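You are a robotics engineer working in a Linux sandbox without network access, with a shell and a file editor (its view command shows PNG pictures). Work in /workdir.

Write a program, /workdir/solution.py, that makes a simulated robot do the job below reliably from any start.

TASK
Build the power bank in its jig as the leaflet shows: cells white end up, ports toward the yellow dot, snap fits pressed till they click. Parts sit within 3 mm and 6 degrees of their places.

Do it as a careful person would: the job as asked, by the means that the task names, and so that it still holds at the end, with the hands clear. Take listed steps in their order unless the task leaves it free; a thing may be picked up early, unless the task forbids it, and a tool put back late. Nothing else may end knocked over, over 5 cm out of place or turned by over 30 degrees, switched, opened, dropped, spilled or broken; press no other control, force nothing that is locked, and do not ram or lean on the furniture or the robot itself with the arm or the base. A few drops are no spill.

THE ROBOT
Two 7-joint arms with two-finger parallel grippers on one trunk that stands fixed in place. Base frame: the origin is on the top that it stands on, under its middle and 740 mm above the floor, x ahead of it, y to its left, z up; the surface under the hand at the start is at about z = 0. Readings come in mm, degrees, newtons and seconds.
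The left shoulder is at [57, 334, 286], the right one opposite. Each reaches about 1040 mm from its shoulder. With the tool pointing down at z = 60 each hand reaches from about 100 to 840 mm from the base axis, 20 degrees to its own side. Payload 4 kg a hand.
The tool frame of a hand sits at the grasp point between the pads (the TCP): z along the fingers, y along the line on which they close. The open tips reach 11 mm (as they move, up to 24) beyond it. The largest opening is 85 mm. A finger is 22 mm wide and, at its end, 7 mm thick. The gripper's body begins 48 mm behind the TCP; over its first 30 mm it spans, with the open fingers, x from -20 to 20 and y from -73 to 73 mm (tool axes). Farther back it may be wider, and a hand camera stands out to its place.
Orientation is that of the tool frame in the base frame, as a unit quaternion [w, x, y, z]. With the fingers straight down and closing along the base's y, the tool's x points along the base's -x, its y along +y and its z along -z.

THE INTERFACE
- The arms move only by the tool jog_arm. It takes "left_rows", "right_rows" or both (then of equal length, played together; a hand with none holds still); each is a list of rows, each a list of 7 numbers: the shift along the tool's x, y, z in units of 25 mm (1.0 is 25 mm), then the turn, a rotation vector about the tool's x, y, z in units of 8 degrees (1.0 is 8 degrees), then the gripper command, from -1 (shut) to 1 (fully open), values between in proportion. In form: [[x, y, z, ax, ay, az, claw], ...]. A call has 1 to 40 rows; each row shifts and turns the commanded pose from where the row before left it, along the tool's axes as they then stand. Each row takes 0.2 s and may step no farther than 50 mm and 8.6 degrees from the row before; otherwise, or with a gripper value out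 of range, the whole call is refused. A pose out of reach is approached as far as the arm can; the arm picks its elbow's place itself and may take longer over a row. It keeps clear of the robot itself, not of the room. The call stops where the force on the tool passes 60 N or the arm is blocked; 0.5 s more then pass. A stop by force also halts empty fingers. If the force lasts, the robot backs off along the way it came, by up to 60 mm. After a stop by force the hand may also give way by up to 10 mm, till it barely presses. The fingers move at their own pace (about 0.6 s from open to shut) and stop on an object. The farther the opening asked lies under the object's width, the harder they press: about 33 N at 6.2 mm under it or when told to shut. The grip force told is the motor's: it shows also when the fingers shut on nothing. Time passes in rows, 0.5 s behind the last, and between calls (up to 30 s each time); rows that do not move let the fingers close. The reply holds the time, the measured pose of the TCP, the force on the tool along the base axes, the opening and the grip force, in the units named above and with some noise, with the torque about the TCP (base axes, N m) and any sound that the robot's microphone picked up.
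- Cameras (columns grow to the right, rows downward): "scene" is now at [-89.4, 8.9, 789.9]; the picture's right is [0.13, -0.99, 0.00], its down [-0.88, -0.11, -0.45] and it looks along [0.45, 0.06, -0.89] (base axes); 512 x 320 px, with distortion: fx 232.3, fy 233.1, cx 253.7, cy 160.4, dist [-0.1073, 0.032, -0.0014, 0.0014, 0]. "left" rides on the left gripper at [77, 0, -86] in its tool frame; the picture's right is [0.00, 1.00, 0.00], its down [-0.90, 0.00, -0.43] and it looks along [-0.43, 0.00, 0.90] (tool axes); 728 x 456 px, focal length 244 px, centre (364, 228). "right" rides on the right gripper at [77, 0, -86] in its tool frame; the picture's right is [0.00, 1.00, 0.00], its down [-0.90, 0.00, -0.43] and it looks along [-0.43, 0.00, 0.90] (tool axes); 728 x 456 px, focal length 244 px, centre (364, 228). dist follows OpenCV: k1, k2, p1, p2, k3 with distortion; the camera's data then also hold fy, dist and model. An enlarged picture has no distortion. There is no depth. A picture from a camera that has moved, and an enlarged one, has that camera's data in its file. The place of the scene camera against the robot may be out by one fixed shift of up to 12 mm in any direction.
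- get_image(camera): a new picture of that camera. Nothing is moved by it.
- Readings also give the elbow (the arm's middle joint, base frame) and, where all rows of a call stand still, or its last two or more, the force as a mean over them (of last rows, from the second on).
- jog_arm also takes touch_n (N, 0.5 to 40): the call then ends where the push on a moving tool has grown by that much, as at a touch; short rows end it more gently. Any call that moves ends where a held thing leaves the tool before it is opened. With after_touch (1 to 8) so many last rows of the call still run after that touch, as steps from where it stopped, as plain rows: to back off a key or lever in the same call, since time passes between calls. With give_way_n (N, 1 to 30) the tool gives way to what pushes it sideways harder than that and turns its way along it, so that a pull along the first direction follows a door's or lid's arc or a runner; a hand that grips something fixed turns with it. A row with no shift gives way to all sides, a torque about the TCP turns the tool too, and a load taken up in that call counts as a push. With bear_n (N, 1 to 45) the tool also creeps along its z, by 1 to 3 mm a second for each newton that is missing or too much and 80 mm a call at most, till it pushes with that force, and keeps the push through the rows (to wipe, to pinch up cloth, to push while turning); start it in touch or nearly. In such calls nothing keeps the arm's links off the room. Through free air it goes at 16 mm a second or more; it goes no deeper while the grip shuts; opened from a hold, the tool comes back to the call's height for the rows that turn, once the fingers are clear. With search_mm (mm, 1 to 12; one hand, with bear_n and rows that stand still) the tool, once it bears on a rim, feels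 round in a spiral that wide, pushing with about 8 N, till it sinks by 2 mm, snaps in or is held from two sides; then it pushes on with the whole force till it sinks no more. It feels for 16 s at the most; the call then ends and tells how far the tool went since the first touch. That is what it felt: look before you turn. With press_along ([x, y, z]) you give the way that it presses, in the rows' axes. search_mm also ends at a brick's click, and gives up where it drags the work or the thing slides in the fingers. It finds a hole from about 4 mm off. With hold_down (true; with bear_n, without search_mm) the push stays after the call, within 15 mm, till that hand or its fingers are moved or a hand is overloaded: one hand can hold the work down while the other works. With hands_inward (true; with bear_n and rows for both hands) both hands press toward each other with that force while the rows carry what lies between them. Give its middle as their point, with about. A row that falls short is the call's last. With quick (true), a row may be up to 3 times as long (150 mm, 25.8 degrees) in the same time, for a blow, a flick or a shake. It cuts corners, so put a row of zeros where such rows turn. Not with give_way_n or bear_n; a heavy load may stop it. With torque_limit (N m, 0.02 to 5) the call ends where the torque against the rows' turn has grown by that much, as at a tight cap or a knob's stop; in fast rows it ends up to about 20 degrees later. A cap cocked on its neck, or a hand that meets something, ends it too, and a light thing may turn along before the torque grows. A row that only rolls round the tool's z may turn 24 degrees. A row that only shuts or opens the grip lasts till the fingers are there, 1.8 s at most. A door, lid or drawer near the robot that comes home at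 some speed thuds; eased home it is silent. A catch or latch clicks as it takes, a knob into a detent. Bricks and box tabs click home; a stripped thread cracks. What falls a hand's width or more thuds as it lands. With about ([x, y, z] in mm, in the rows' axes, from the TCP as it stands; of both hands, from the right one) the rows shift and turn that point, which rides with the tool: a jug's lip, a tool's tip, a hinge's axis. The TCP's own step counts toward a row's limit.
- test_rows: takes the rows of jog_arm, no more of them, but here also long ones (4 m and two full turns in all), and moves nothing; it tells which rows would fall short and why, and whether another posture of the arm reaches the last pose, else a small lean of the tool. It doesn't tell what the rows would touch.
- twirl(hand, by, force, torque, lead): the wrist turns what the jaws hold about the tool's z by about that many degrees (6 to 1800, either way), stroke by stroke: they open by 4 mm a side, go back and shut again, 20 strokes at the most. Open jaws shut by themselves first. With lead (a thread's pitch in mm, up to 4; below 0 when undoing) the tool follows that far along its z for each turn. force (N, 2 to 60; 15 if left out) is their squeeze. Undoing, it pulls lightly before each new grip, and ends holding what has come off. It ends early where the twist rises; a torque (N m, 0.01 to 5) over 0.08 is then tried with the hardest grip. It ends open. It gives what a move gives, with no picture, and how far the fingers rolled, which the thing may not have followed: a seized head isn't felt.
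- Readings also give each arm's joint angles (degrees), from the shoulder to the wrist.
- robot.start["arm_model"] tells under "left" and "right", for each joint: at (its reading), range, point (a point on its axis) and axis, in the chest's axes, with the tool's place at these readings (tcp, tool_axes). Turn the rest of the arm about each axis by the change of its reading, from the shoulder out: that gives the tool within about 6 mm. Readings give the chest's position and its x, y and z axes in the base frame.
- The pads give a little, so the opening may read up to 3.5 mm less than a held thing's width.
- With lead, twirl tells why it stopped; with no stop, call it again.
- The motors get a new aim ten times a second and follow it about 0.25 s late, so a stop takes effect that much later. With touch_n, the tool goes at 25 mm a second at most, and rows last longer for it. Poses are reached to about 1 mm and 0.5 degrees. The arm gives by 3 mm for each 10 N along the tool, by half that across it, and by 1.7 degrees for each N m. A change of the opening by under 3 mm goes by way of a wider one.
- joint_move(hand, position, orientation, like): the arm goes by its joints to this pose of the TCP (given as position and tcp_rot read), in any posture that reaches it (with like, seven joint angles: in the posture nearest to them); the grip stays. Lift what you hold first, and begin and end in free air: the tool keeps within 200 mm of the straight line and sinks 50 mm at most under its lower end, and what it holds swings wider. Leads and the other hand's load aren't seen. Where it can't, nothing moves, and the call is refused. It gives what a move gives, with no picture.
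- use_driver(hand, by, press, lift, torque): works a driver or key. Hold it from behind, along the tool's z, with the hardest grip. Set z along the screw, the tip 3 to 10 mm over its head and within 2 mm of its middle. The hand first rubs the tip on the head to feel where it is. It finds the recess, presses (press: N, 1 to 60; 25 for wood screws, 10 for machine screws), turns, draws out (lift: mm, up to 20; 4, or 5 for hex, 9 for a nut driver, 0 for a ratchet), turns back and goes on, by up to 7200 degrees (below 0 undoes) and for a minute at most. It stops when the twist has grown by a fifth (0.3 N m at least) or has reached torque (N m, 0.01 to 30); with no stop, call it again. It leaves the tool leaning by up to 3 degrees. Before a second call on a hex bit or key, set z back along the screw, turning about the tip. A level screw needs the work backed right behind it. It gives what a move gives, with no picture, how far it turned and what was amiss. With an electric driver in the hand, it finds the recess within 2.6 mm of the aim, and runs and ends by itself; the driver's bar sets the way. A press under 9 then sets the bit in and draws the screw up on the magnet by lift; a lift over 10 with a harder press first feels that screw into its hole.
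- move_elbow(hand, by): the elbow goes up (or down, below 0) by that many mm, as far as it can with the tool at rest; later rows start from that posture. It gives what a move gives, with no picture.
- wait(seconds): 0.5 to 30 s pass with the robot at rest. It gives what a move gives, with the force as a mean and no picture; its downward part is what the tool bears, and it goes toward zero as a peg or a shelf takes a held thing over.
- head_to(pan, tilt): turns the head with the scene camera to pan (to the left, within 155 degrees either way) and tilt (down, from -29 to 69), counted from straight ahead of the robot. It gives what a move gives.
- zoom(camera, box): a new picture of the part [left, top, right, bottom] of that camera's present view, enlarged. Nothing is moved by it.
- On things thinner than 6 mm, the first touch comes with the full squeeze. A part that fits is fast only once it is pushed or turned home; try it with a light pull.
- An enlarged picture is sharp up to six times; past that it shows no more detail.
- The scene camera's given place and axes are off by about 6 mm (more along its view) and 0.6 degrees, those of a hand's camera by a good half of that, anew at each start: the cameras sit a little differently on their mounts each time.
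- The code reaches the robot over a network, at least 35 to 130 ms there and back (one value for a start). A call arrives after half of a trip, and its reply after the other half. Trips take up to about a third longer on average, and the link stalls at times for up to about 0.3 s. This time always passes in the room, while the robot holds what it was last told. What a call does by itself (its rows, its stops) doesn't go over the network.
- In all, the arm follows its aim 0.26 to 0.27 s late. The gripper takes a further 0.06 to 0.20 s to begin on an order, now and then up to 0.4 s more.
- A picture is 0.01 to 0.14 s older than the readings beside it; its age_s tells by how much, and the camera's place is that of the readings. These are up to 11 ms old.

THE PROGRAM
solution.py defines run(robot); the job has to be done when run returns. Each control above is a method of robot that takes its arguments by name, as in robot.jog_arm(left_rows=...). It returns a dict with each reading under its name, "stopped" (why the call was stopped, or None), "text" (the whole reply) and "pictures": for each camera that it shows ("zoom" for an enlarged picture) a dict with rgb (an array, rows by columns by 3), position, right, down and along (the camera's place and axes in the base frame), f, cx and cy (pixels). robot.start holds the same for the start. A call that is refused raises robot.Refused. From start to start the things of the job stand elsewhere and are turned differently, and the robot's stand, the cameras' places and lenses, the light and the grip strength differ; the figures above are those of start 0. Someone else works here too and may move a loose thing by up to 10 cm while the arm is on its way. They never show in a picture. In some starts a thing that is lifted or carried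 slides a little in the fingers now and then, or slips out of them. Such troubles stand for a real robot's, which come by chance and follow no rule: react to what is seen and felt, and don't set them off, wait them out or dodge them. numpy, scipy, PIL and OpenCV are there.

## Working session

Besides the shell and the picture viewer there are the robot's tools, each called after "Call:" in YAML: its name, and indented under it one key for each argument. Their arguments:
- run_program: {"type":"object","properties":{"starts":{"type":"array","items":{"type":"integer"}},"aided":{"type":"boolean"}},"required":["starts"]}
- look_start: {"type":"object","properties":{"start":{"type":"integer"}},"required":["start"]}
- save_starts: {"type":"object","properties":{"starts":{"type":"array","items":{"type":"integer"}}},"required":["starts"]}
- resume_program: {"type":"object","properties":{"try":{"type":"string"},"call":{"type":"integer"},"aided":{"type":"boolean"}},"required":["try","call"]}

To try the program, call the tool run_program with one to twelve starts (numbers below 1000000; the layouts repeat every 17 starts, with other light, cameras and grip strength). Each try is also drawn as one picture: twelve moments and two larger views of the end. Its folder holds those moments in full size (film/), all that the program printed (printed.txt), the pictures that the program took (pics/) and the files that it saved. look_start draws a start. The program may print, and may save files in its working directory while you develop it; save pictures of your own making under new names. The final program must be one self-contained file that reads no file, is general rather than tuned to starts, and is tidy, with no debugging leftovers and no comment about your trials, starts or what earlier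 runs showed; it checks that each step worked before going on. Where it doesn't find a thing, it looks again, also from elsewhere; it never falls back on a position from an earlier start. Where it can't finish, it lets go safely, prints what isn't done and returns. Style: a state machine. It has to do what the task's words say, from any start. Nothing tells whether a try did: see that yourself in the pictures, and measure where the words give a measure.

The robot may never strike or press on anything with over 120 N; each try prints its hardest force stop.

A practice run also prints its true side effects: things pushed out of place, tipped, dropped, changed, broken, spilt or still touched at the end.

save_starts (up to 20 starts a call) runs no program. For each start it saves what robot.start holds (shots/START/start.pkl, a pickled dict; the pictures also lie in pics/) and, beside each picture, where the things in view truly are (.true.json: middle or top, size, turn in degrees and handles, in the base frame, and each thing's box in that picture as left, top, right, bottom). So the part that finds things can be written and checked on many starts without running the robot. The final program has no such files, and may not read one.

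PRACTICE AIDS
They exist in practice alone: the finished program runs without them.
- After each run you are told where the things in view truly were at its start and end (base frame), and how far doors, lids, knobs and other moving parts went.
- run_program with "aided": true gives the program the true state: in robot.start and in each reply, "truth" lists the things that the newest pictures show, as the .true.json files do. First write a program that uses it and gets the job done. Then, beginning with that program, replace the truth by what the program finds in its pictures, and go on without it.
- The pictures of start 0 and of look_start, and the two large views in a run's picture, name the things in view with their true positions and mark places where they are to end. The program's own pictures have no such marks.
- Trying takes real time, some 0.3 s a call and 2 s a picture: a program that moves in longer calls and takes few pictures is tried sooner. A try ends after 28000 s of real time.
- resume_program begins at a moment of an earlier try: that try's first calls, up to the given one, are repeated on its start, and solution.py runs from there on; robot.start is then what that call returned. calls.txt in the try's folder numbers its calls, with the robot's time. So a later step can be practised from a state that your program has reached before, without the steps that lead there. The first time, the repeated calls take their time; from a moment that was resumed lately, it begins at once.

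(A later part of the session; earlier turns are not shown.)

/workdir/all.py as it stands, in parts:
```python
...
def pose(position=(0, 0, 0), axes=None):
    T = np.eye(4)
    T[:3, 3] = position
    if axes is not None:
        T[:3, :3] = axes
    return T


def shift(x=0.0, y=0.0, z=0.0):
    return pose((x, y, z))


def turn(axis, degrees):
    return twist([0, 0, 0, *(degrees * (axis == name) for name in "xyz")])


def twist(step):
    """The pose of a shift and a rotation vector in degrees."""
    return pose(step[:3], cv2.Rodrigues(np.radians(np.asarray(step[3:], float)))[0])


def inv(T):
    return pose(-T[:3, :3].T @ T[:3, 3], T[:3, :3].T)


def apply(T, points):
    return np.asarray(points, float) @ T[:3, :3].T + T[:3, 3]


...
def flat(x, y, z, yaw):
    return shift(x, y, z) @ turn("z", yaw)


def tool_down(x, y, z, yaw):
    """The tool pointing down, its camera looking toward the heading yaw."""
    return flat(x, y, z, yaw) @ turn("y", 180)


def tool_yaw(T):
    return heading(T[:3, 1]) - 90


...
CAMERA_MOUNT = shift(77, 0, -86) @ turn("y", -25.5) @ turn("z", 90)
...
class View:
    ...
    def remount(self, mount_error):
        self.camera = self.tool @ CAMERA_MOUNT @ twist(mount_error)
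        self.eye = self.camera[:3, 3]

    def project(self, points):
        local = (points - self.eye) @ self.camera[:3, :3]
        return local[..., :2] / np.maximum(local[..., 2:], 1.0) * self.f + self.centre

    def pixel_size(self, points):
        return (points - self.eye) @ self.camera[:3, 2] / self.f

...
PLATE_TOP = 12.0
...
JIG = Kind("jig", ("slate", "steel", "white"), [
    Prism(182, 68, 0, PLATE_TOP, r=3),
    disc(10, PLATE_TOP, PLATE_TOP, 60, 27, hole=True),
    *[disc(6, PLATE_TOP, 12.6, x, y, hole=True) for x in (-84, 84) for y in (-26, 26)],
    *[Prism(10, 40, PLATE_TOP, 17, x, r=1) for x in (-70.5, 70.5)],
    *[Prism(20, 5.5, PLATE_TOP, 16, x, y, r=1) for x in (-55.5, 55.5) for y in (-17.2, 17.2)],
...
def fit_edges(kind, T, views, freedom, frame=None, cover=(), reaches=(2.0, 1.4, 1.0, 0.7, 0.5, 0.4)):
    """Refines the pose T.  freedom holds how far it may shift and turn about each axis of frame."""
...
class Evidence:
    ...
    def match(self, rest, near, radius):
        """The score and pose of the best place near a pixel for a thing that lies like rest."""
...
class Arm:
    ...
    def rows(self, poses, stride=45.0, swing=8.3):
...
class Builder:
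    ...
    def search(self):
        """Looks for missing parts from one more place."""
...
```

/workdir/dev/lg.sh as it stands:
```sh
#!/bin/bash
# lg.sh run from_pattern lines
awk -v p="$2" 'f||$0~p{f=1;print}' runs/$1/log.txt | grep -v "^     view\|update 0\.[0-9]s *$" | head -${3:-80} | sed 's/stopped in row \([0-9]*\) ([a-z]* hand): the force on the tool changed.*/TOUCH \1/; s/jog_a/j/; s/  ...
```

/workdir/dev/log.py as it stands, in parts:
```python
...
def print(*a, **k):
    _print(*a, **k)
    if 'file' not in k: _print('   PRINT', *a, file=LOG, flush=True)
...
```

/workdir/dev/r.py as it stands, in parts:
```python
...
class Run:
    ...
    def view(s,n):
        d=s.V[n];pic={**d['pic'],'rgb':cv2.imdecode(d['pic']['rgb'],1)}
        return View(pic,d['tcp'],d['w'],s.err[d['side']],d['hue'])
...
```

```bash
cd /workdir; cat > dev/bias.py <<'E'
import re,glob,sys,collections,numpy as np
np.set_printoptions(precision=2,suppress=True)
byk=collections.defaultdict(list)
for f in sorted(sum([glob.glob('/workdir/runs/%s*/log.txt'%p) for p in sys.argv[1:]],[])):
    L=open(f).read().split('\n');rows=collections.defaultdict(list);side='?';state=''
    for i,l in enumerate(L):
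        m=re.match(r'     #\d+ [\d.]+ ([lr]) ',l)
        if m: side=m[1]
        if re.match('[A-Z_]+ ',l): state=l.split()[0]
        m=re.match(r'   truly off \[(.*?)\] from grip \[(.*?)\] tilt (\d+)',l)
        if m and 'held case' in L[i+1] and state=='CARRY' and int(m[3])<4:
            k=re.search(r'held case \d+ (.*) moved',L[i+1])[1];v=np.array((m[1]+' '+m[2]).split(),float)
            if abs(v).max()<3: rows[side].append(v);byk[k].append(v)
    print(f.split('/')[3],*[f'{s} n={len(v)} {np.mean(v,0)}' for s,v in sorted(rows.items())])
for k,v in byk.items(): print('%-18s'%k,len(v),np.mean(v,0),np.std(v,0))
E
python3 dev/bias.py 025 026; sed -n 1,75p src/b_view.py
```

```text
025_start68 l n=9 [-0.5  -0.13 -0.04 -0.61  0.09  0.05] r n=8 [-0.21  0.2  -0.17 -0.14  0.06  0.03]
025_start69 l n=12 [-0.55 -0.1  -0.33 -0.59  0.19  0.14] r n=5 [-1.03  0.18 -0.49 -0.67 -0.12 -0.  ]
025_start70 l n=7 [-0.78 -0.09 -0.41 -0.62 -0.   -0.08] r n=4 [-0.45  0.34 -0.11 -0.07  0.04  0.28]
025_start71 l n=14 [-0.41  0.42 -0.42 -0.4   0.1  -0.22] r n=2 [-1.   -0.09  0.1  -1.    0.01  0.4 ]
025_start75 l n=7 [-0.6  -0.49  0.08 -0.49 -0.13  0.3 ] r n=10 [-0.16 -0.28 -0.17 -0.2  -0.05 -0.01]
025_start77 l n=12 [ 0.03 -0.24 -0.2  -0.01 -0.   -0.  ] r n=3 [-0.39  0.25 -0.18 -0.14  0.24 -0.23]
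025_start78 l n=8 [-0.36 -0.43  0.11 -0.53 -0.07  0.14] r n=9 [-0.6  -0.42 -0.03 -0.56 -0.04  0.14]
025_start80 l n=5 [-0.35 -0.3  -0.09 -0.58 -0.07  0.33] r n=11 [-0.41 -0.26 -0.28 -0.27  0.06  0.15]
026_start87 l n=10 [-0.71 -0.11 -0.14 -0.77  0.04  0.17] r n=7 [-0.63 -0.42 -0.35 -0.6  -0.1   0.03]
026_start88 l n=13 [-0.28  0.23 -0.11 -0.17 -0.08 -0.12] r n=4 [-0.79 -0.26  0.17 -0.19 -0.21  0.4 ]
026_start89 l n=8 [-0.28 -0.61 -0.34 -0.42  0.    0.32] r n=45 [-0.57 -0.25  0.19 -0.56 -0.21  0.21]
026_start90 l n=6 [-0.65 -0.08 -0.34 -0.5   0.08 -0.3 ] r n=10 [-0.15 -0.01  0.01 -0.08  0.01  0.25]
026_start91 l n=26 [-0.6  -0.1  -0.17 -0.56 -0.06 -0.06] r n=5 [-0.68  0.02  0.32 -0.33  0.05  0.45]
026_start95 l n=2 [ 0.31 -0.04  0.08  0.17  0.24  0.22] r n=10 [-0.44 -0.47 -0.12 -0.49 -0.18  0.19]
bottom cap         14 [-0.15 -0.07 -0.57 -0.05  0.04  0.37] [0.46 0.43 0.33 0.43 0.34 0.49]
black cell holder  13 [-0.42 -0.13 -0.11 -0.34  0.05  0.41] [0.26 0.38 0.32 0.21 0.24 0.72]
cell               110 [-0.45 -0.14 -0.12 -0.46 -0.01 -0.01] [0.44 0.36 0.38 0.49 0.27 0.67]
red cell holder    13 [-0.63 -0.06 -0.46 -0.54  0.19 -0.03] [0.42 0.43 0.62 0.63 0.3  0.4 ]
charge board       13 [-0.7  -0.31 -0.13 -0.37 -0.12  0.21] [0.35 0.35 0.48 0.59 0.32 0.66]
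torch reflector    12 [-0.82 -0.14  0.17 -0.66 -0.07  0.17] [0.37 0.37 0.7  0.33 0.36 0.7 ]
sleeve             12 [-0.09 -0.17 -0.53 -0.24 -0.12  0.19] [0.34 0.51 0.47 0.48 0.28 0.28]
top cap            11 [-0.22 -0.13 -0.17 -0.23 -0.03  0.14] [0.26 0.38 0.33 0.59 0.25 0.4 ]
torch lens         11 [-0.69  0.03 -0.01 -0.6   0.09 -0.01] [0.43 0.35 0.42 0.39 0.2  0.42]
button             11 [-0.55 -0.19 -0.06 -0.34 -0.15 -0.06] [0.45 0.38 0.38 0.4  0.31 0.38]
dust stopper       52 [-0.52 -0.18  0.17 -0.52 -0.16  0.16] [0.41 0.34 0.48 0.41 0.36 0.47]
# ------------------------------------------------------------------ pictures

CAMERA_MOUNT = shift(77, 0, -86) @ turn("y", -25.5) @ turn("z", 90)
CAMERA_F, CAMERA_SIZE = 244.1, (728, 456)

# Log colours against the mat's.  Each has a range of brightness, a range of hue
# (red - green, blue - green) from pale to deep, and a spread of hue.
COLOURS = {
    "mat": ((-0.4, 0.25), (0.0, 0.0), (0.01, 0.0), 0.03),
    "shadow": ((-1.2, -0.4), (0.0, -0.01), (0.02, 0.0), 0.03),
    "white": ((0.2, 1.0), (0.10, 0.06), (0.12, 0.08), 0.035),
    "steel": ((-0.5, 0.2), (0.09, 0.04), (0.11, 0.08), 0.03),
    "black": ((-3.0, -0.55), (0.06, 0.07), (0.12, 0.13), 0.04),
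    "slate": ((-0.7, -0.1), (0.02, 0.18), (0.02, 0.21), 0.03),
    "purple": ((-1.4, 0.3), (0.11, 0.27), (0.42, 0.95), 0.04),
    "red": ((-1.5, 0.1), (0.62, 0.03), (1.25, 0.05), 0.06),
    "teal": ((-2.2, 0.0), (-0.17, 0.04), (-1.50, 0.12), 0.045),
    "green": ((-1.5, -0.2), (-0.16, -0.09), (-0.90, -0.32), 0.045),
    "yellow": ((-0.7, 0.5), (0.15, -0.33), (0.21, -0.85), 0.04),
    "orange": ((-1.1, 0.1), (0.59, -0.42), (0.76, -0.95), 0.045),
    "wood": ((-2.2, 0.2), (0.27, -0.18), (0.48, -0.28), 0.05),
}


class View:
    """A picture of a hand's camera, with the pose of the tool when it was taken."""

    def __init__(self, picture, tcp, opening, mount_error, mat_hue=None):
        axes = np.stack([picture["right"], picture["down"], picture["along"]], 1)
        self.tool = pose(tcp, Rotation.from_matrix(axes @ CAMERA_MOUNT[:3, :3].T).as_matrix())
        self.f = picture["f"]
        self.centre = np.array([picture["cx"], picture["cy"]])
        self.rgb = picture["rgb"].astype(np.float32)
        self.size = np.array(self.rgb.shape[1::-1])
        self.mat_hue = mat_hue
        self.hand = hand_prisms(opening)
        self._blurred = {}
        self.remount(mount_error)

    def remount(self, mount_error):
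        self.camera = self.tool @ CAMERA_MOUNT @ twist(mount_error)
        self.eye = self.camera[:3, 3]

    def project(self, points):
        local = (points - self.eye) @ self.camera[:3, :3]
        return local[..., :2] / np.maximum(local[..., 2:], 1.0) * self.f + self.centre

    def pixel_size(self, points):
        return (points - self.eye) @ self.camera[:3, 2] / self.f

    def scale_at(self, point):
        return max(float(self.pixel_size(point)), 0.05)

    def on_level(self, pixels, z):
        """Where the rays through pixels meet the level z."""
        xy = (np.asarray(pixels, float) - self.centre) / self.f
        rays = xy @ self.camera[:3, :2].T + self.camera[:3, 2]
        return self.eye + rays * ((z - self.eye[2]) / np.minimum(rays[..., 2:], -1e-3))

    def inside(self, pixels, margin=1):
        return np.all((pixels > margin) & (pixels < self.size - margin), -1)

    def tone(self, blur):
        """The smoothed picture on a scale that evens out bright and dark edges."""
        if blur not in self._blurred:
            self._blurred[blur] = np.sqrt(cv2.GaussianBlur(self.rgb, (0, 0), blur) + 4)
        return self._blurred[blur]

    def outlines(self, solids, T):
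        """The outlines in the picture of convex solids at pose T."""
        pixels = [np.clip(self.project(apply(T, solid.corners)), -2e4, 2e4) for solid in solids]
        return [cv2.convexHull(p.astype(np.float32))[:, 0] for p in pixels]

    def covered(self, solids, T, grow=0.0):
        """The pixels that solids at pose T cover, grown by so many pixels."""
```

```bash
cd /workdir; sed -n 75,142p src/b_view.py; grep -h calibrate runs/02[56]*/log.txt | cut -c1-200; cd dev; python3 -c "
from r import *
R=Run('026_start90')
for n in (4,5,6,12,13,14): p=R.V[n]['pic'];print(n,R.V[n]['state'],R.V[n]['tcp'],p['f'],p['cx'],p['cy'],cv2.imdecode(p['rgb'],1).shape, apply(inv(R.view(n).tool),p['position']))
"
```

```text
        """The pixels that solids at pose T cover, grown by so many pixels."""
        mask = paint(np.zeros(self.size[::-1], np.uint8), self.outlines(solids, T))
        return cv2.dilate(mask, np.ones((2 * int(grow) + 1,) * 2)) > 0

    @cached_property
    def hand_mask(self):
        return self.covered(self.hand, self.tool, self.f / 50)

    @cached_property
    def labels(self):
        """For each pixel the nearest of COLOURS."""
        log = np.log(cv2.GaussianBlur(self.rgb, (0, 0), 0.7) + 8)
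        light = log.mean(2)
        hue = log[..., [0, 2]] - log[..., 1:2]
        if self.mat_hue is None:
            self.mat_hue = np.median(hue[:self.size[1] // 2].reshape(-1, 2), 0)
        centre = self.mat_hue
        for reach in (0.09, 0.06, 0.05):
            mat = (np.linalg.norm(hue - centre, axis=2) < reach) & (light > 3.8)
            if mat.mean() < 0.03:
                break
            centre = np.median(hue[mat], 0)
        self.mat_hue = centre
        level = np.median(light[mat]) if mat.any() else np.median(light)
        mat &= abs(light - level) < 0.45
        small = [cv2.GaussianBlur(cv2.resize(a.astype(np.float32), None, fx=1 / 8, fy=1 / 8,
                                             interpolation=cv2.INTER_AREA), (0, 0), 6)
                 for a in (mat * (light - level), mat)]
        local = cv2.resize(small[0] / (small[1] + 0.02), tuple(self.size))
        self.light, self.hue = light - level - local, (hue - centre).astype(np.float32)
        return np.argmin([self._misfit(*colour) for colour in COLOURS.values()], 0).astype(np.uint8)

    def ground_hue(self):
        """The mat's hue as this picture shows it."""
        self.mask("mat")
        return self.mat_hue

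    def _misfit(self, brightness, pale, deep, spread):
        a, b = self.hue[..., 0] - pale[0], self.hue[..., 1] - pale[1]
        da, db = deep[0] - pale[0], deep[1] - pale[1]
        t = np.clip((a * da + b * db) / (da * da + db * db), 0, 1)
        off_hue = ((a - t * da) ** 2 + (b - t * db) ** 2) / spread ** 2
        return off_hue + ((self.light - np.clip(self.light, *brightness)) / 0.13) ** 2

    def mask(self, *colours):
        return np.isin(list(COLOURS), colours)[self.labels]

    def shows(self, points, colours):
        """Which points are in view, and which of these have one of the colours."""
        pixels = self.project(points)
        u, v = np.moveaxis(np.clip(pixels, 0, self.size - 1).astype(int), -1, 0)
        seen = self.inside(pixels) & ~self.hand_mask[v, u]
        return seen, seen & self.mask(*colours)[v, u]


def paint(image, polygons):
    for polygon in polygons:
        cv2.fillConvexPoly(image, np.round((polygon - 0.5) * 8).astype(np.int32), 1, shift=3)
    return image


def sample(image, pixels):
    """Values of an image at an (n, m, 2) array of pixel places."""
    pixels = (pixels - 0.5).astype(np.float32)
    return cv2.remap(image, pixels[..., 0], pixels[..., 1], cv2.INTER_LINEAR,
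                     borderMode=cv2.BORDER_REPLICATE)


   calibrate [380.03  29.91   0.  ] 89.95314845036953 [array([ 1.99,  0.3 , -0.73,  0.15, -0.19, -0.04]), array([ 0.18, -4.23,  4.6 ,  0.05, -0.08,  0.12])] (4, 0.22531800334676208) 36.5s
   calibrate [379.88  30.08   0.  ] 90.06411826374298 [array([-1.2 , -4.74, -0.22, -0.12,  0.09,  0.05]), array([-0.38, -2.45, -1.54, -0.19,  0.01, -0.32])] (4, 0.1800083674726441) 37.0s
   calibrate [329.74  80.07   0.  ] 90.00858182233681 [array([ 3.38, -0.69,  3.05, -0.39, -0.37, -0.04]), array([-4.78,  0.57, -6.94, -0.6 , -0.15, -0.07])] (4, 0.1678736306055933) 30.4s
   calibrate [380.21 129.97   0.  ] 89.99764559728257 [array([-3.07, -1.9 ,  8.92,  0.37,  0.17,  0.02]), array([ 2.21, -1.17, -0.05, -0.13, -0.09, -0.25])] (4, 0.17545982319182443) 29.0s
   calibrate [379.92 -69.99   0.  ] 89.9109764021148 [array([ 3.61, -2.17, -3.17, -0.18, -0.28,  0.06]), array([-1.71,  1.47,  1.04,  0.15, -0.37,  0.25])] (4, 0.2273530446844943) 9.2s
   calibrate [379.83 230.15   0.  ] 89.96456345198703 [array([ 1.35, -0.39, -1.28, -0.19, -0.21,  0.09]), array([-2.56, -4.05,  7.61, -0.32,  0.09, -0.45])] (4, 0.15363169332281618) 36.8s
   calibrate [ 380.11 -170.01    0.  ] 89.8258594231722 [array([ 0.18,  1.18, -2.36,  0.07, -0.05, -0.11]), array([ 0.41, -1.53, -4.1 , -0.22, -0.15, -0.08])] (4, 0.2049487945038337) 10.8s
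   calibrate [279.89  29.9    0.  ] 89.87436121275441 [array([ 0.1 ,  3.76, -2.27, -0.22, -0.35, -0.06]), array([ 4.18,  1.39,  0.24, -0.13,  0.14,  0.08])] (4, 0.12479373695328265) 16.2s
   calibrate [330.19  80.01   0.  ] 89.92900894369522 [array([ 2.66, -1.17, -3.51, -0.04, -0.12,  0.26]), array([ 2.27,  2.94,  4.83, -0.17,  0.  ,  0.29])] (4, 0.16656052884190617) 38.8s
   calibrate [380.16 129.93   0.  ] 90.06909720485699 [array([ 0.73, -0.04,  4.44, -0.15,  0.05, -0.  ]), array([-1.49, -0.03,  1.99,  0.1 , -0.09, -0.22])] (4, 0.16969218340482126) 27.3s
   calibrate [380.11 -70.07   0.  ] 89.92641170925154 [array([ 2.66, -1.01,  5.9 , -0.42,  0.04,  0.04]), array([-1.6 ,  0.91,  2.5 ,  0.1 ,  0.12,  0.24])] (4, 0.1641518423129905) 26.3s
   calibrate [379.93  30.08   0.  ] 89.95112856858333 [array([ 0.04, -1.11, -1.75, -0.07,  0.28, -0.02]), array([ 1.92,  1.8 ,  5.21, -0.28, -0.14,  0.07])] (4, 0.16858465240326792) 28.7s
   calibrate [379.89 -69.94   0.  ] 90.05964655474122 [array([ 1.62, -2.09,  2.1 ,  0.08, -0.19, -0.16]), array([3.73, 3.25, 7.68, 0.04, 0.03, 0.01])] (4, 0.14964780306907619) 30.4s
   calibrate [ 380.1  -169.93    0.  ] 89.87315222970105 [array([0.49, 3.99, 4.88, 0.18, 0.09, 0.26]), array([ 5.55,  2.32, -1.79,  0.  , -0.47,  0.42])] (4, 0.1662446089038268) 37.1s
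4 survey [440.2 163.1 363.8] 423.1 270.4 395.2 (456, 728, 3) [ 77.58   0.77 -85.54]
5 survey [410.3  96.5 239.8] 563.2 296.0 511.8 (456, 728, 3) [ 77.5    0.56 -85.92]
6 survey [380.3  26.7 140.2] 737.6 363.2 316.7 (456, 728, 3) [ 76.46   0.95 -85.71]
12 survey [380.4  76.3 139.6] 589.3 365.1 212.9 (456, 728, 3) [ 76.68  -0.67 -86.49]
13 survey [380.2  26.5 139.7] 737.2 366.7 313.5 (456, 728, 3) [ 77.51   0.   -86.39]
14 examine [181.  207.3 128.5] 450.8 469.6 247.7 (456, 728, 3) [ 76.15  -0.59 -86.61]
```

```bash
cd /workdir/dev; python3 -c "
from r import *
np.set_printoptions(precision=5,suppress=True)
R=Run('026_start90')
for n in (4,5,6,12,13,14): p=R.V[n]['pic'];print(n,R.V[n]['tcp'],{k:v for k,v in p.items() if k!='rgb'})
for side in ('left','right'):
  a=np.array([apply(inv(R.view(n).tool),d['pic']['position']) for n,d in enumerate(R.V) if d['side']==side]);print(a.mean(0),a.std(0))
"
```

```text
4 [440.2 163.1 363.8] {'position': array([439.9,  85.8, 449.6]), 'right': array([-1.    , -0.0045,  0.0014]), 'down': array([-0.0035,  0.904 ,  0.4275]), 'along': array([-0.0033,  0.4275, -0.904 ]), 'f': 423.1, 'cx': 270.4, 'cy': 395.2, 'age_s': 0.041}
5 [410.3  96.5 239.8] {'position': array([410.2,  19.3, 326. ]), 'right': array([-1.    , -0.0044,  0.0013]), 'down': array([-0.0035,  0.9041,  0.4273]), 'along': array([-0.0031,  0.4273, -0.9041]), 'f': 563.2, 'cx': 296.0, 'cy': 511.8, 'age_s': 0.02}
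6 [380.3  26.7 140.2] {'position': array([457.1,  25.5, 225.6]), 'right': array([-0.0037, -1.    ,  0.0004]), 'down': array([-0.9009,  0.0036,  0.4342]), 'along': array([-0.4342,  0.0013, -0.9008]), 'f': 737.6, 'cx': 363.2, 'cy': 316.7, 'age_s': 0.049}
12 [380.4  76.3 139.6] {'position': array([379.4, 153.3, 225.8]), 'right': array([1.    , 0.0011, 0.0028]), 'down': array([-0.0002, -0.901 ,  0.4339]), 'along': array([ 0.003 , -0.4339, -0.901 ]), 'f': 589.3, 'cx': 365.1, 'cy': 212.9, 'age_s': 0.015}
13 [380.2  26.5 139.7] {'position': array([302.7,  26.4, 226.1]), 'right': array([0.0017, 1.    , 0.0027]), 'down': array([ 0.9027, -0.0027,  0.4304]), 'along': array([ 0.4305,  0.0017, -0.9027]), 'f': 737.2, 'cx': 366.7, 'cy': 313.5, 'age_s': 0.037}
14 [181.  207.3 128.5] {'position': array([253.7, 230. , 215.1]), 'right': array([ 0.286 , -0.9582,  0.0042]), 'down': array([-0.8654, -0.2565,  0.4306]), 'along': array([-0.4115, -0.1268, -0.9025]), 'f': 450.8, 'cx': 469.6, 'cy': 247.7, 'age_s': 0.038}
[ 77.13702   0.52101 -85.68111] [0.412   0.45386 0.12989]
[ 76.59504  -0.39277 -86.32219] [0.48223 0.44488 0.1594 ]
```

```bash
cd /workdir/dev; cat > x.py <<'E'
from r import *
np.set_printoptions(precision=3,suppress=True)
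for run in ('026_start90','026_start88','026_start87'):
  R=Run(run)
  for side in ('left','right'):
    D=[(np.stack([d['pic'][k] for k in('right','down','along')],1)@CAMERA_MOUNT[:3,:3].T,d['pic']['position']-d['tcp']) for d in R.V if d['side']==side]
    Rs=np.array([a for a,b in D]);d=np.array([b for a,b in D])
    f0=lambda v:(Rs@v[:3]-d).ravel()
    f1=lambda v:(Rs@v[:3]+v[3:]-d).ravel()
    f2=lambda v:((Rs@v[:3])@twist([0,0,0,*v[3:]])[:3,:3].T-d).ravel()
    for f,n in((f0,3),(f1,6),(f2,6)):
        r=least_squares(lambda v:np.r_[f(v),v[3:]*.01],np.r_[77,0,-86,np.zeros(n-3)]);print(run,side,len(D),r.x,np.sqrt(np.mean(r.fun**2)).round(3))
E
timeout 100 python3 x.py
```

```text
026_start90 left 33 [ 77.137   0.523 -85.681] 0.362
026_start90 left 33 [ 76.827   0.141 -84.404  -0.391  -0.651   1.278] 0.132
026_start90 left 33 [ 76.801  -3.634 -85.908   0.34   -0.166  -2.901] 0.214
026_start90 right 41 [ 76.595  -0.391 -86.323] 0.39
026_start90 right 41 [ 76.792   0.079 -86.154  -0.8     0.091   0.164] 0.151
026_start90 right 41 [ 76.789   0.032 -86.152   0.035  -0.377   0.108] 0.261
026_start88 left 58 [ 76.521  -0.231 -85.806] 0.273
026_start88 left 58 [ 76.867  -0.042 -86.247   0.138   0.527  -0.461] 0.146
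026_start88 left 58 [ 76.766  -0.103 -85.587  -0.243   0.06    0.002] 0.211
026_start88 right 25 [ 76.802   0.565 -86.237] 0.25
026_start88 right 25 [ 76.743   0.017 -86.158   0.628   0.127   0.073] 0.162
026_start88 right 25 [ 76.787  -0.002 -86.253  -0.047   0.326  -0.106] 0.17
026_start87 left 67 [ 77.094  -0.142 -85.851] 0.338
026_start87 left 67 [ 76.838   0.017 -85.998   0.412  -0.396  -0.172] 0.179
026_start87 left 67 [ 76.911  -0.132 -86.017   0.18    0.252  -0.111] 0.214
026_start87 right 35 [ 76.577   0.023 -86.198] 0.266
026_start87 right 35 [ 76.845   0.047 -85.916  -0.162  -0.435   0.279] 0.151
026_start87 right 35 [ 76.753  -0.974 -86.036   0.204  -0.071  -0.747] 0.188
```

```bash
cd /workdir/dev; cat > x.py <<'E'
from r import *
np.set_printoptions(precision=2,suppress=True,linewidth=200)
TR={'026_start90':(380,30),'026_start88':(380,130),'026_start87':(330,80),'026_start89':(380,-70)}
marks=np.array([(x,y,PLATE_TOP) for x in(-80,0,80) for y in(-28,28)],float)
for run,xy in TR.items():
  R=Run(run);jig=flat(*xy,0,90);S=[]
  for n,d in enumerate(R.V):
    if d['state']=='survey' and d['tcp'][2]<250 and d['call']:
        v=R.view(n);f=fit_edges(JIG,jig,[v],(9,9,9,1,1,3));S.append((d['side'],v,v.project(apply(f.pose,marks)),v.tool.copy(),d['pic']['position']))
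  for mode in('axes+tcp','cmd+tcp','axes+campos'):
    for side in('left','right'):
        def res(x):
            out=[]
            for s,v,tg,T,cp in S:
                if s!=side: continue
                v.tool=T if mode!='cmd+tcp' else tool_down(*T[:3,3],round(tool_yaw(T)/90)*90)
                if mode=='axes+campos': v.tool=pose(cp-T[:3,:3]@(76.8,0,-86.1),T[:3,:3])
                v.remount(x[:6]);w=apply(shift(x[6],x[7])@jig@turn('z',x[8]),marks);out.append(((v.project(w)-tg)*v.pixel_size(w)[:,None]).ravel())
            return np.concatenate(out)
        r=least_squares(res,np.zeros(9));print(run,mode,side,r.x,np.sqrt(np.mean(r.fun**2)).round(3))
E
timeout 300 python3 x.py
```

```text
026_start90 axes+tcp left [ 0.1  -1.12 -1.74 -0.06  0.26 -0.   -0.02  0.08 -0.08] 0.174
026_start90 axes+tcp right [ 2.1   1.77  5.22 -0.28 -0.19  0.07 -0.14  0.1  -0.05] 0.165
026_start90 cmd+tcp left [-1.14  0.21 -2.29  0.19  0.48 -0.11  0.24  0.28  0.06] 0.334
026_start90 cmd+tcp right [ 1.18  2.85  4.86 -0.1   0.15 -0.4   0.1   0.01  0.44] 0.301
026_start90 axes+campos left [-0.69 -0.96 -2.09 -0.08  0.41 -0.1  -0.39 -0.62  0.06] 0.173
026_start90 axes+campos right [ 1.17  1.62  5.54 -0.31  0.02  0.12 -0.81 -0.04 -0.04] 0.195
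026_start88 axes+tcp left [ 1.03 -0.47  4.34 -0.24 -0.03  0.04  0.19  0.05  0.01] 0.158
026_start88 axes+tcp right [-1.24 -0.05  2.06  0.1  -0.16 -0.21  0.13 -0.08  0.05] 0.181
026_start88 cmd+tcp left [-0.11 -0.69  4.19 -0.33  0.26 -0.2   0.21  0.07  0.24] 0.194
026_start88 cmd+tcp right [-0.83 -0.46  1.88 -0.06 -0.21 -0.22  0.23 -0.14  0.18] 0.196
026_start88 axes+campos left [ 2.   -0.32  4.18 -0.22 -0.27  0.16  0.3   0.61 -0.18] 0.197
026_start88 axes+campos right [-2.18 -0.17  2.12  0.09  0.05 -0.21  0.76 -0.02  0.11] 0.217
026_start87 axes+tcp left [ 3.06 -1.11 -3.62 -0.03 -0.22  0.34  0.16  0.   -0.18] 0.115
026_start87 axes+tcp right [ 0.98  3.18  4.79 -0.11  0.33  0.16  0.26  0.04  0.18] 0.158
026_start87 cmd+tcp left [ 2.87 -0.78 -4.   -0.01 -0.3   0.7   0.27 -0.01 -0.47] 0.188
026_start87 cmd+tcp right [ 2.07  3.52  4.56 -0.07  0.08  0.6  -0.01 -0.12 -0.25] 0.233
026_start87 axes+campos left [ 2.86 -1.06 -3.75 -0.05 -0.18  0.28  0.73 -0.29 -0.11] 0.13
026_start87 axes+campos right [ 1.51  3.03  4.91 -0.14  0.18  0.15  0.06 -0.32  0.14] 0.153
026_start89 axes+tcp left [ 2.56 -1.03  5.85 -0.43  0.05  0.04  0.17 -0.05 -0.05] 0.155
026_start89 axes+tcp right [-1.63  0.87  2.52  0.1   0.12  0.24  0.03 -0.06 -0.06] 0.193
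026_start89 cmd+tcp left [ 3.67  0.93  5.57 -0.01 -0.24  0.1   0.11  0.1  -0.31] 0.301
026_start89 cmd+tcp right [-1.19  1.5   2.39  0.2   0.08  0.47  0.13  0.07 -0.23] 0.219
026_start89 axes+campos left [ 1.77 -0.71  5.32 -0.44  0.2   0.07  0.76 -0.31 -0.04] 0.203
026_start89 axes+campos right [-1.83  0.17  2.61 -0.06  0.2   0.22  0.2  -0.79 -0.02] 0.172
```

```bash
cd /workdir; dev/lg.sh 026_start95 "^HAND_OVER top cap" 75 200 | grep -v "truly\|held case" | head -64
```

```text
HAND_OVER top cap@5 t=864
 #471 866.0 l j n=1 [459.9 330.2 340.3] w 47.9 F [ 0.5 -0.1 -0.3] 
 #472 867.0 l joint n=0 [459.9 330.2 340.3] w 47.9 F [0. 0.3 0.7] ('Q', [2, 12, 3, 87, -1, 81, 91])
 #473 867.8 l j n=1 [459.9 330.2 340.3] w 47.9 F [ 0.5 0.2 -0.2] 
 #474 869.2 r j n=1 [ 329.7 -563.1 66.3] w 27.8 F [-0.2 0.4 0.3] 
 #475 870.7 r joint n=0 [ 343.1 -474.3 72.4] w 27.8 F [ 0.3 -0.9 -0.5] ('Q', [-34, 30, 1, 120, -13, 40, -44])
 #476 872.0 r joint n=0 [ 358.2 -403.4 75.4] w 27.8 F [ 0. -1.1 -0.3] ('Q', [-30, 33, 1, 119, -23, 47, -37])
 #477 873.2 r joint n=0 [ 363.8 -378.9 113.5] w 27.8 F [-0.2 0.4 -0.7] ('Q', [-29, 29, 0, 117, -24, 54, -39])
 #478 874.7 r joint n=0 [ 387.9 -281.7 175. ] w 27.8 F [ 0.2 -0.1 -0.5] ('Q', [-22, 28, 0, 114, -36, 67, -34])
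 #479 876.7 r joint n=0 [ 429. -148.6 174.4] w 27.8 F [1.7 0.3 0. ] ('Q', [-13, 40, -1, 114, -61, 71, -13])
 #480 878.7 r joint n=0 [465.2 -60. 162.8] w 27.8 F [ 0.4 0. -0.1] ('Q', [-6, 55, -1, 111, -80, 80, 10])
 #481 880.0 r joint n=0 [471.9 -45.2 264.6] w 27.8 F [ 0.3 -0.8 0. ] ('Q', [-3, 44, 1, 112, -83, 86, 2])
 #482 881.3 r joint n=0 [485. -19.6 264.2] w 27.8 F [-0.3 -0.2 -0.9] ('Q', [-1, 49, -1, 111, -89, 89, 10])
 #485 885.7 r j n=1 [484.9 -19.4 264.3] w 27.8 F [-0.4 -0.2 -0.2] 
 #486 887.9 r joint n=0 [470.4 -20.2 259.7] w 27.8 F [ 0. 0.1 -0.5] ('Q', [0, 49, 1, 114, -90, 90, -17])
 #489 892.6 r j n=1 [470.5 -20.3 259.6] w 27.8 F [-0.5 0.4 -0.1] 
 #490 893.9 r joint n=0 [465.3 -21.9 259.8] w 27.8 F [ 0.4 -1.5 -0.8] ('Q', [0, 49, 0, 115, -90, 90, -26])
 #491 895.0 r joint n=0 [462.7 -20.9 214.7] w 27.8 F [-0.2 -0.4 -0.2] ('Q', [0, 55, 0, 114, -90, 90, -25])
 #492 896.4 r joint n=0 [460.7 -20.7 264.1] w 27.8 F [ 0.1 -1.4 0. ] ('Q', [0, 48, 0, 116, -90, 89, -36])
 #493 897.7 r joint n=0 [455.5 -20.8 263.8] w 27.8 F [ 0.7 -0.1 -0.6] ('Q', [0, 48, 0, 117, -90, 89, -45])
 #496 902.3 r j n=1 [455.6 -20.7 263.8] w 27.8 F [ 0.3 -0.2 -0.1] 
 #497 903.8 r joint n=0 [447.7 -21.2 263.4] w 27.8 F [-0.5 0.1 -0.9] ('Q', [-1, 47, -1, 118, -90, 89, -33])
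 #498 905.2 r joint n=0 [444.1 -21. 222.5] w 27.8 F [-0.3 -0.4 0.1] ('Q', [0, 53, 0, 118, -90, 90, -22])
 #499 907.3 r joint n=0 [430.3 -20.6 218. ] w 27.8 F [-0.7 -0.4 0.1] ('Q', [0, 54, 0, 121, -90, 90, 3])
 #500 908.5 r joint n=0 [422.7 -20. 263.9] w 27.8 F [-0.3 -0.4 -0.6] ('Q', [0, 47, -1, 123, -90, 89, 9])
 #501 909.9 r joint n=0 [415.1 -19.6 264.1] w 27.8 F [-1.7 -0.1 -0.5] ('Q', [-1, 46, -1, 125, -90, 89, 21])
 #504 914.5 r j n=1 [415.2 -19.6 264. ] w 27.8 F [ 0.1 -0.1 0.2] 
 #505 915.9 r joint n=0 [422.8 -21.2 263.8] w 27.8 F [ 0.3 0.4 -0.8] ('Q', [-1, 47, -1, 123, -90, 89, 9])
 #506 917.1 r joint n=0 [430.1 -21.2 217.6] w 27.8 F [-0.5 -0.3 0.9] ('Q', [-1, 54, -1, 121, -90, 89, 3])
 #507 919.2 r joint n=0 [444.3 -20.3 222.9] w 27.8 F [-0.8 -0.2 -0.1] ('Q', [0, 54, 0, 118, -90, 90, -22])
 #508 920.5 r joint n=0 [448. -20.8 264.1] w 27.8 F [ 0.1 -0.4 0.5] ('Q', [-1, 48, 0, 118, -90, 90, -34])
 #509 922.0 r joint n=0 [455.3 -19.8 264.1] w 27.8 F [ 0.7 -0.2 -0.3] ('Q', [0, 48, -1, 117, -90, 89, -46])
 #512 926.8 r j n=1 [455.3 -19.8 264.1] w 27.8 F [-1. -0.3 0.4] 
 #513 928.4 r joint n=0 [457.1 -21.2 263.5] w 27.8 F [-0.1 -0.6 0.6] ('Q', [-1, 48, -1, 116, -89, 89, -32])
 #514 929.9 r joint n=0 [458.7 -20.6 215.1] w 27.8 F [-0.3 0.1 -0.8] ('Q', [0, 55, 0, 115, -90, 90, -19])
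 #515 931.8 r joint n=0 [463.1 -21. 204.5] w 27.8 F [ 0. 0.8 -0.3] ('Q', [0, 57, 0, 114, -90, 90, 3])
 #516 933.1 r joint n=0 [463.6 -20.9 174.7] w 27.8 F [ 0.4 0.2 -0.7] ('Q', [-1, 61, -1, 112, -89, 89, 12])
 #517 936.4 r joint n=0 [472.2 -20.8 171.5] w 27.8 F [ 0.5 0. -0.6] ('Q', [-1, 62, -1, 111, -90, 89, 60])
 #518 940.0 r joint n=0 [480.7 -20.3 138.4] w 27.8 F [ 0.3 -0.8 0. ] ('Q', [-1, 67, -2, 107, -90, 89, 116])
 #519 941.2 r joint n=0 [481.7 -20.1 126.8] w 27.8 F [-0.6 1.1 -0.2] ('Q', [0, 69, 0, 106, -90, 91, 124])
 #520 943.2 r joint n=0 [482.2 -20. 316.6] w 27.8 F [-0.1 -0.1 0.5] ('Q', [-1, 42, -2, 112, -90, 89, 110])
 #521 944.7 r joint n=0 [484.7 -20.9 316.3] w 27.8 F [-0.1 0. 1.2] ('Q', [-1, 43, -2, 111, -90, 89, 124])
 #524 949.4 r j n=1 [484.7 -20.8 316.3] w 27.8 F [1. 0. 0.1] 
 #525 951.0 r joint n=0 [483.6 -22.6 316.5] w 27.8 F [-0.2 1.1 0.9] ('Q', [0, 43, 0, 112, -90, 91, 110])
 #526 952.9 r joint n=0 [483.2 -22. 137.4] w 27.8 F [-0.1 -0.6 -0.9] ('Q', [-1, 68, -1, 106, -89, 90, 122])
 #527 955.6 r joint n=0 [480.2 -21.7 162.1] w 27.8 F [ 0.1 -0.6 0. ] ('Q', [-1, 64, -2, 108, -89, 90, 85])
 #528 960.0 r joint n=0 [472.8 -21.2 171.6] w 27.8 F [-0.3 -0.1 -0.1] ('Q', [-2, 63, -2, 110, -89, 89, 14])
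 #529 961.6 r joint n=0 [471.8 -20.9 259. ] w 27.8 F [ 0.3 -0.4 0.1] ('Q', [-1, 50, -1, 113, -90, 91, -2])
 #530 963.1 r joint n=0 [469.7 -20.8 259.1] w 27.8 F [-0.2 -0.5 -0.3] ('Q', [0, 50, 0, 114, -90, 91, -16])
 #533 967.7 r j n=1 [469.9 -21. 259.1] w 27.8 F [-0.3 0.8 0.4] 
 #534 969.3 r joint n=0 [469.9 -22.2 259.6] w 27.8 F [ 0.4 -0.1 -0.1] ('Q', [0, 50, 0, 114, -90, 91, -3])
 #535 971.0 r joint n=0 [470.1 -22.2 170.9] w 27.8 F [-0.5 -0.3 -0.4] ('Q', [-1, 62, -1, 111, -90, 90, 14])
 #536 974.2 r joint n=0 [470.5 -21.4 175. ] w 27.8 F [ 0.5 -0.3 0.3] ('Q', [-1, 62, -1, 111, -89, 89, 62])
 #537 977.9 r joint n=0 [470.8 -21.2 138.3] w 27.8 F [0.3 0. 0.2] ('Q', [-1, 67, -2, 109, -89, 89, 120])
 #538 979.7 r joint n=0 [470.9 -21.3 156.2] w 27.8 F [-0.2 -0.2 -0.7] ('Q', [-2, 64, -2, 110, -89, 88, 140])
 #539 981.3 r joint n=0 [470. -20.6 155.8] w 27.8 F [0.5 0.1 0.3] ('Q', [-1, 65, -2, 110, -89, 89, 154])
 #540 983.1 r joint n=0 [469.7 -20.3 320.1] w 27.8 F [-0.9 -0.9 0.1] ('Q', [-1, 41, -2, 114, -90, 89, 141])
 #541 984.6 r joint n=0 [469.9 -20.3 320.4] w 27.8 F [ 0.1 0.1 -1.3] ('Q', [-2, 41, -2, 114, -90, 89, 155])
DETOUR top cap@5 t=986
```

```bash
cd /workdir; ls; wc -l src/*; cat dev/build.sh; cat src/a_head.py
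```

```text
__pycache__
all.py
dev
pics
runs
shots
solution.py
src
start0
   101 src/a_head.py
   142 src/b_view.py
   308 src/c_models.py
   142 src/d_fit.py
   335 src/e_find.py
   213 src/f_bench.py
   285 src/g_arm.py
   296 src/h_plan.py
   497 src/i_build.py
  2319 total
#!/bin/bash
cd /workdir; cat src/[a-y]_*.py "$@" > solution.py; python3 -m py_compile solution.py
"""Builds the power bank in its jig, step by step as the leaflet shows.

Lengths are in mm, angles in degrees, forces in N.  A pose is a 4 x 4 matrix.
"""
import re
from dataclasses import dataclass, replace
from enum import Enum
from functools import cached_property
from heapq import heappop, heappush
from itertools import count, islice, product
from operator import attrgetter, itemgetter

import cv2
import numpy as np
from scipy import ndimage
from scipy.optimize import least_squares
from scipy.spatial import cKDTree
from scipy.spatial.transform import Rotation


# ------------------------------------------------------------------ geometry

def pose(position=(0, 0, 0), axes=None):
    T = np.eye(4)
    T[:3, 3] = position
    if axes is not None:
        T[:3, :3] = axes
    return T


def shift(x=0.0, y=0.0, z=0.0):
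    return pose((x, y, z))


def turn(axis, degrees):
    return twist([0, 0, 0, *(degrees * (axis == name) for name in "xyz")])


def twist(step):
    """The pose of a shift and a rotation vector in degrees."""
    return pose(step[:3], cv2.Rodrigues(np.radians(np.asarray(step[3:], float)))[0])


def inv(T):
    return pose(-T[:3, :3].T @ T[:3, 3], T[:3, :3].T)


def apply(T, points):
    return np.asarray(points, float) @ T[:3, :3].T + T[:3, 3]


def rotvec(T):
    return Rotation.from_matrix(T[:3, :3]).as_rotvec(degrees=True)


def gap(A, B):
    """Distance and angle between two poses."""
    D = inv(A) @ B
    return np.linalg.norm(D[:3, 3]), np.linalg.norm(rotvec(D))


def blend(A, B, t):
    D = inv(A) @ B
    return A @ twist(t * np.r_[D[:3, 3], rotvec(D)])


def spread(T, steps, frame):
    """T moved by each of many twists, given in frame."""
    steps = np.asarray(steps, float)
    moves = np.tile(np.eye(4), (len(steps), 1, 1))
    moves[:, :3, 3] = steps[:, :3]
    moves[:, :3, :3] = Rotation.from_rotvec(steps[:, 3:], degrees=True).as_matrix()
    return frame @ moves @ (inv(frame) @ T)


def around(span, step):
    """Values from -span to span, zero first."""
    return sorted(np.arange(-span, span + step / 2, step), key=abs)


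def heading(vector):
    return np.degrees(np.arctan2(vector[1], vector[0]))


def wrap(degrees):
    return (degrees + 180) % 360 - 180


def flat(x, y, z, yaw):
    return shift(x, y, z) @ turn("z", yaw)


def tool_down(x, y, z, yaw):
    """The tool pointing down, its camera looking toward the heading yaw."""
    return flat(x, y, z, yaw) @ turn("y", 180)


def tool_yaw(T):
    return heading(T[:3, 1]) - 90
```

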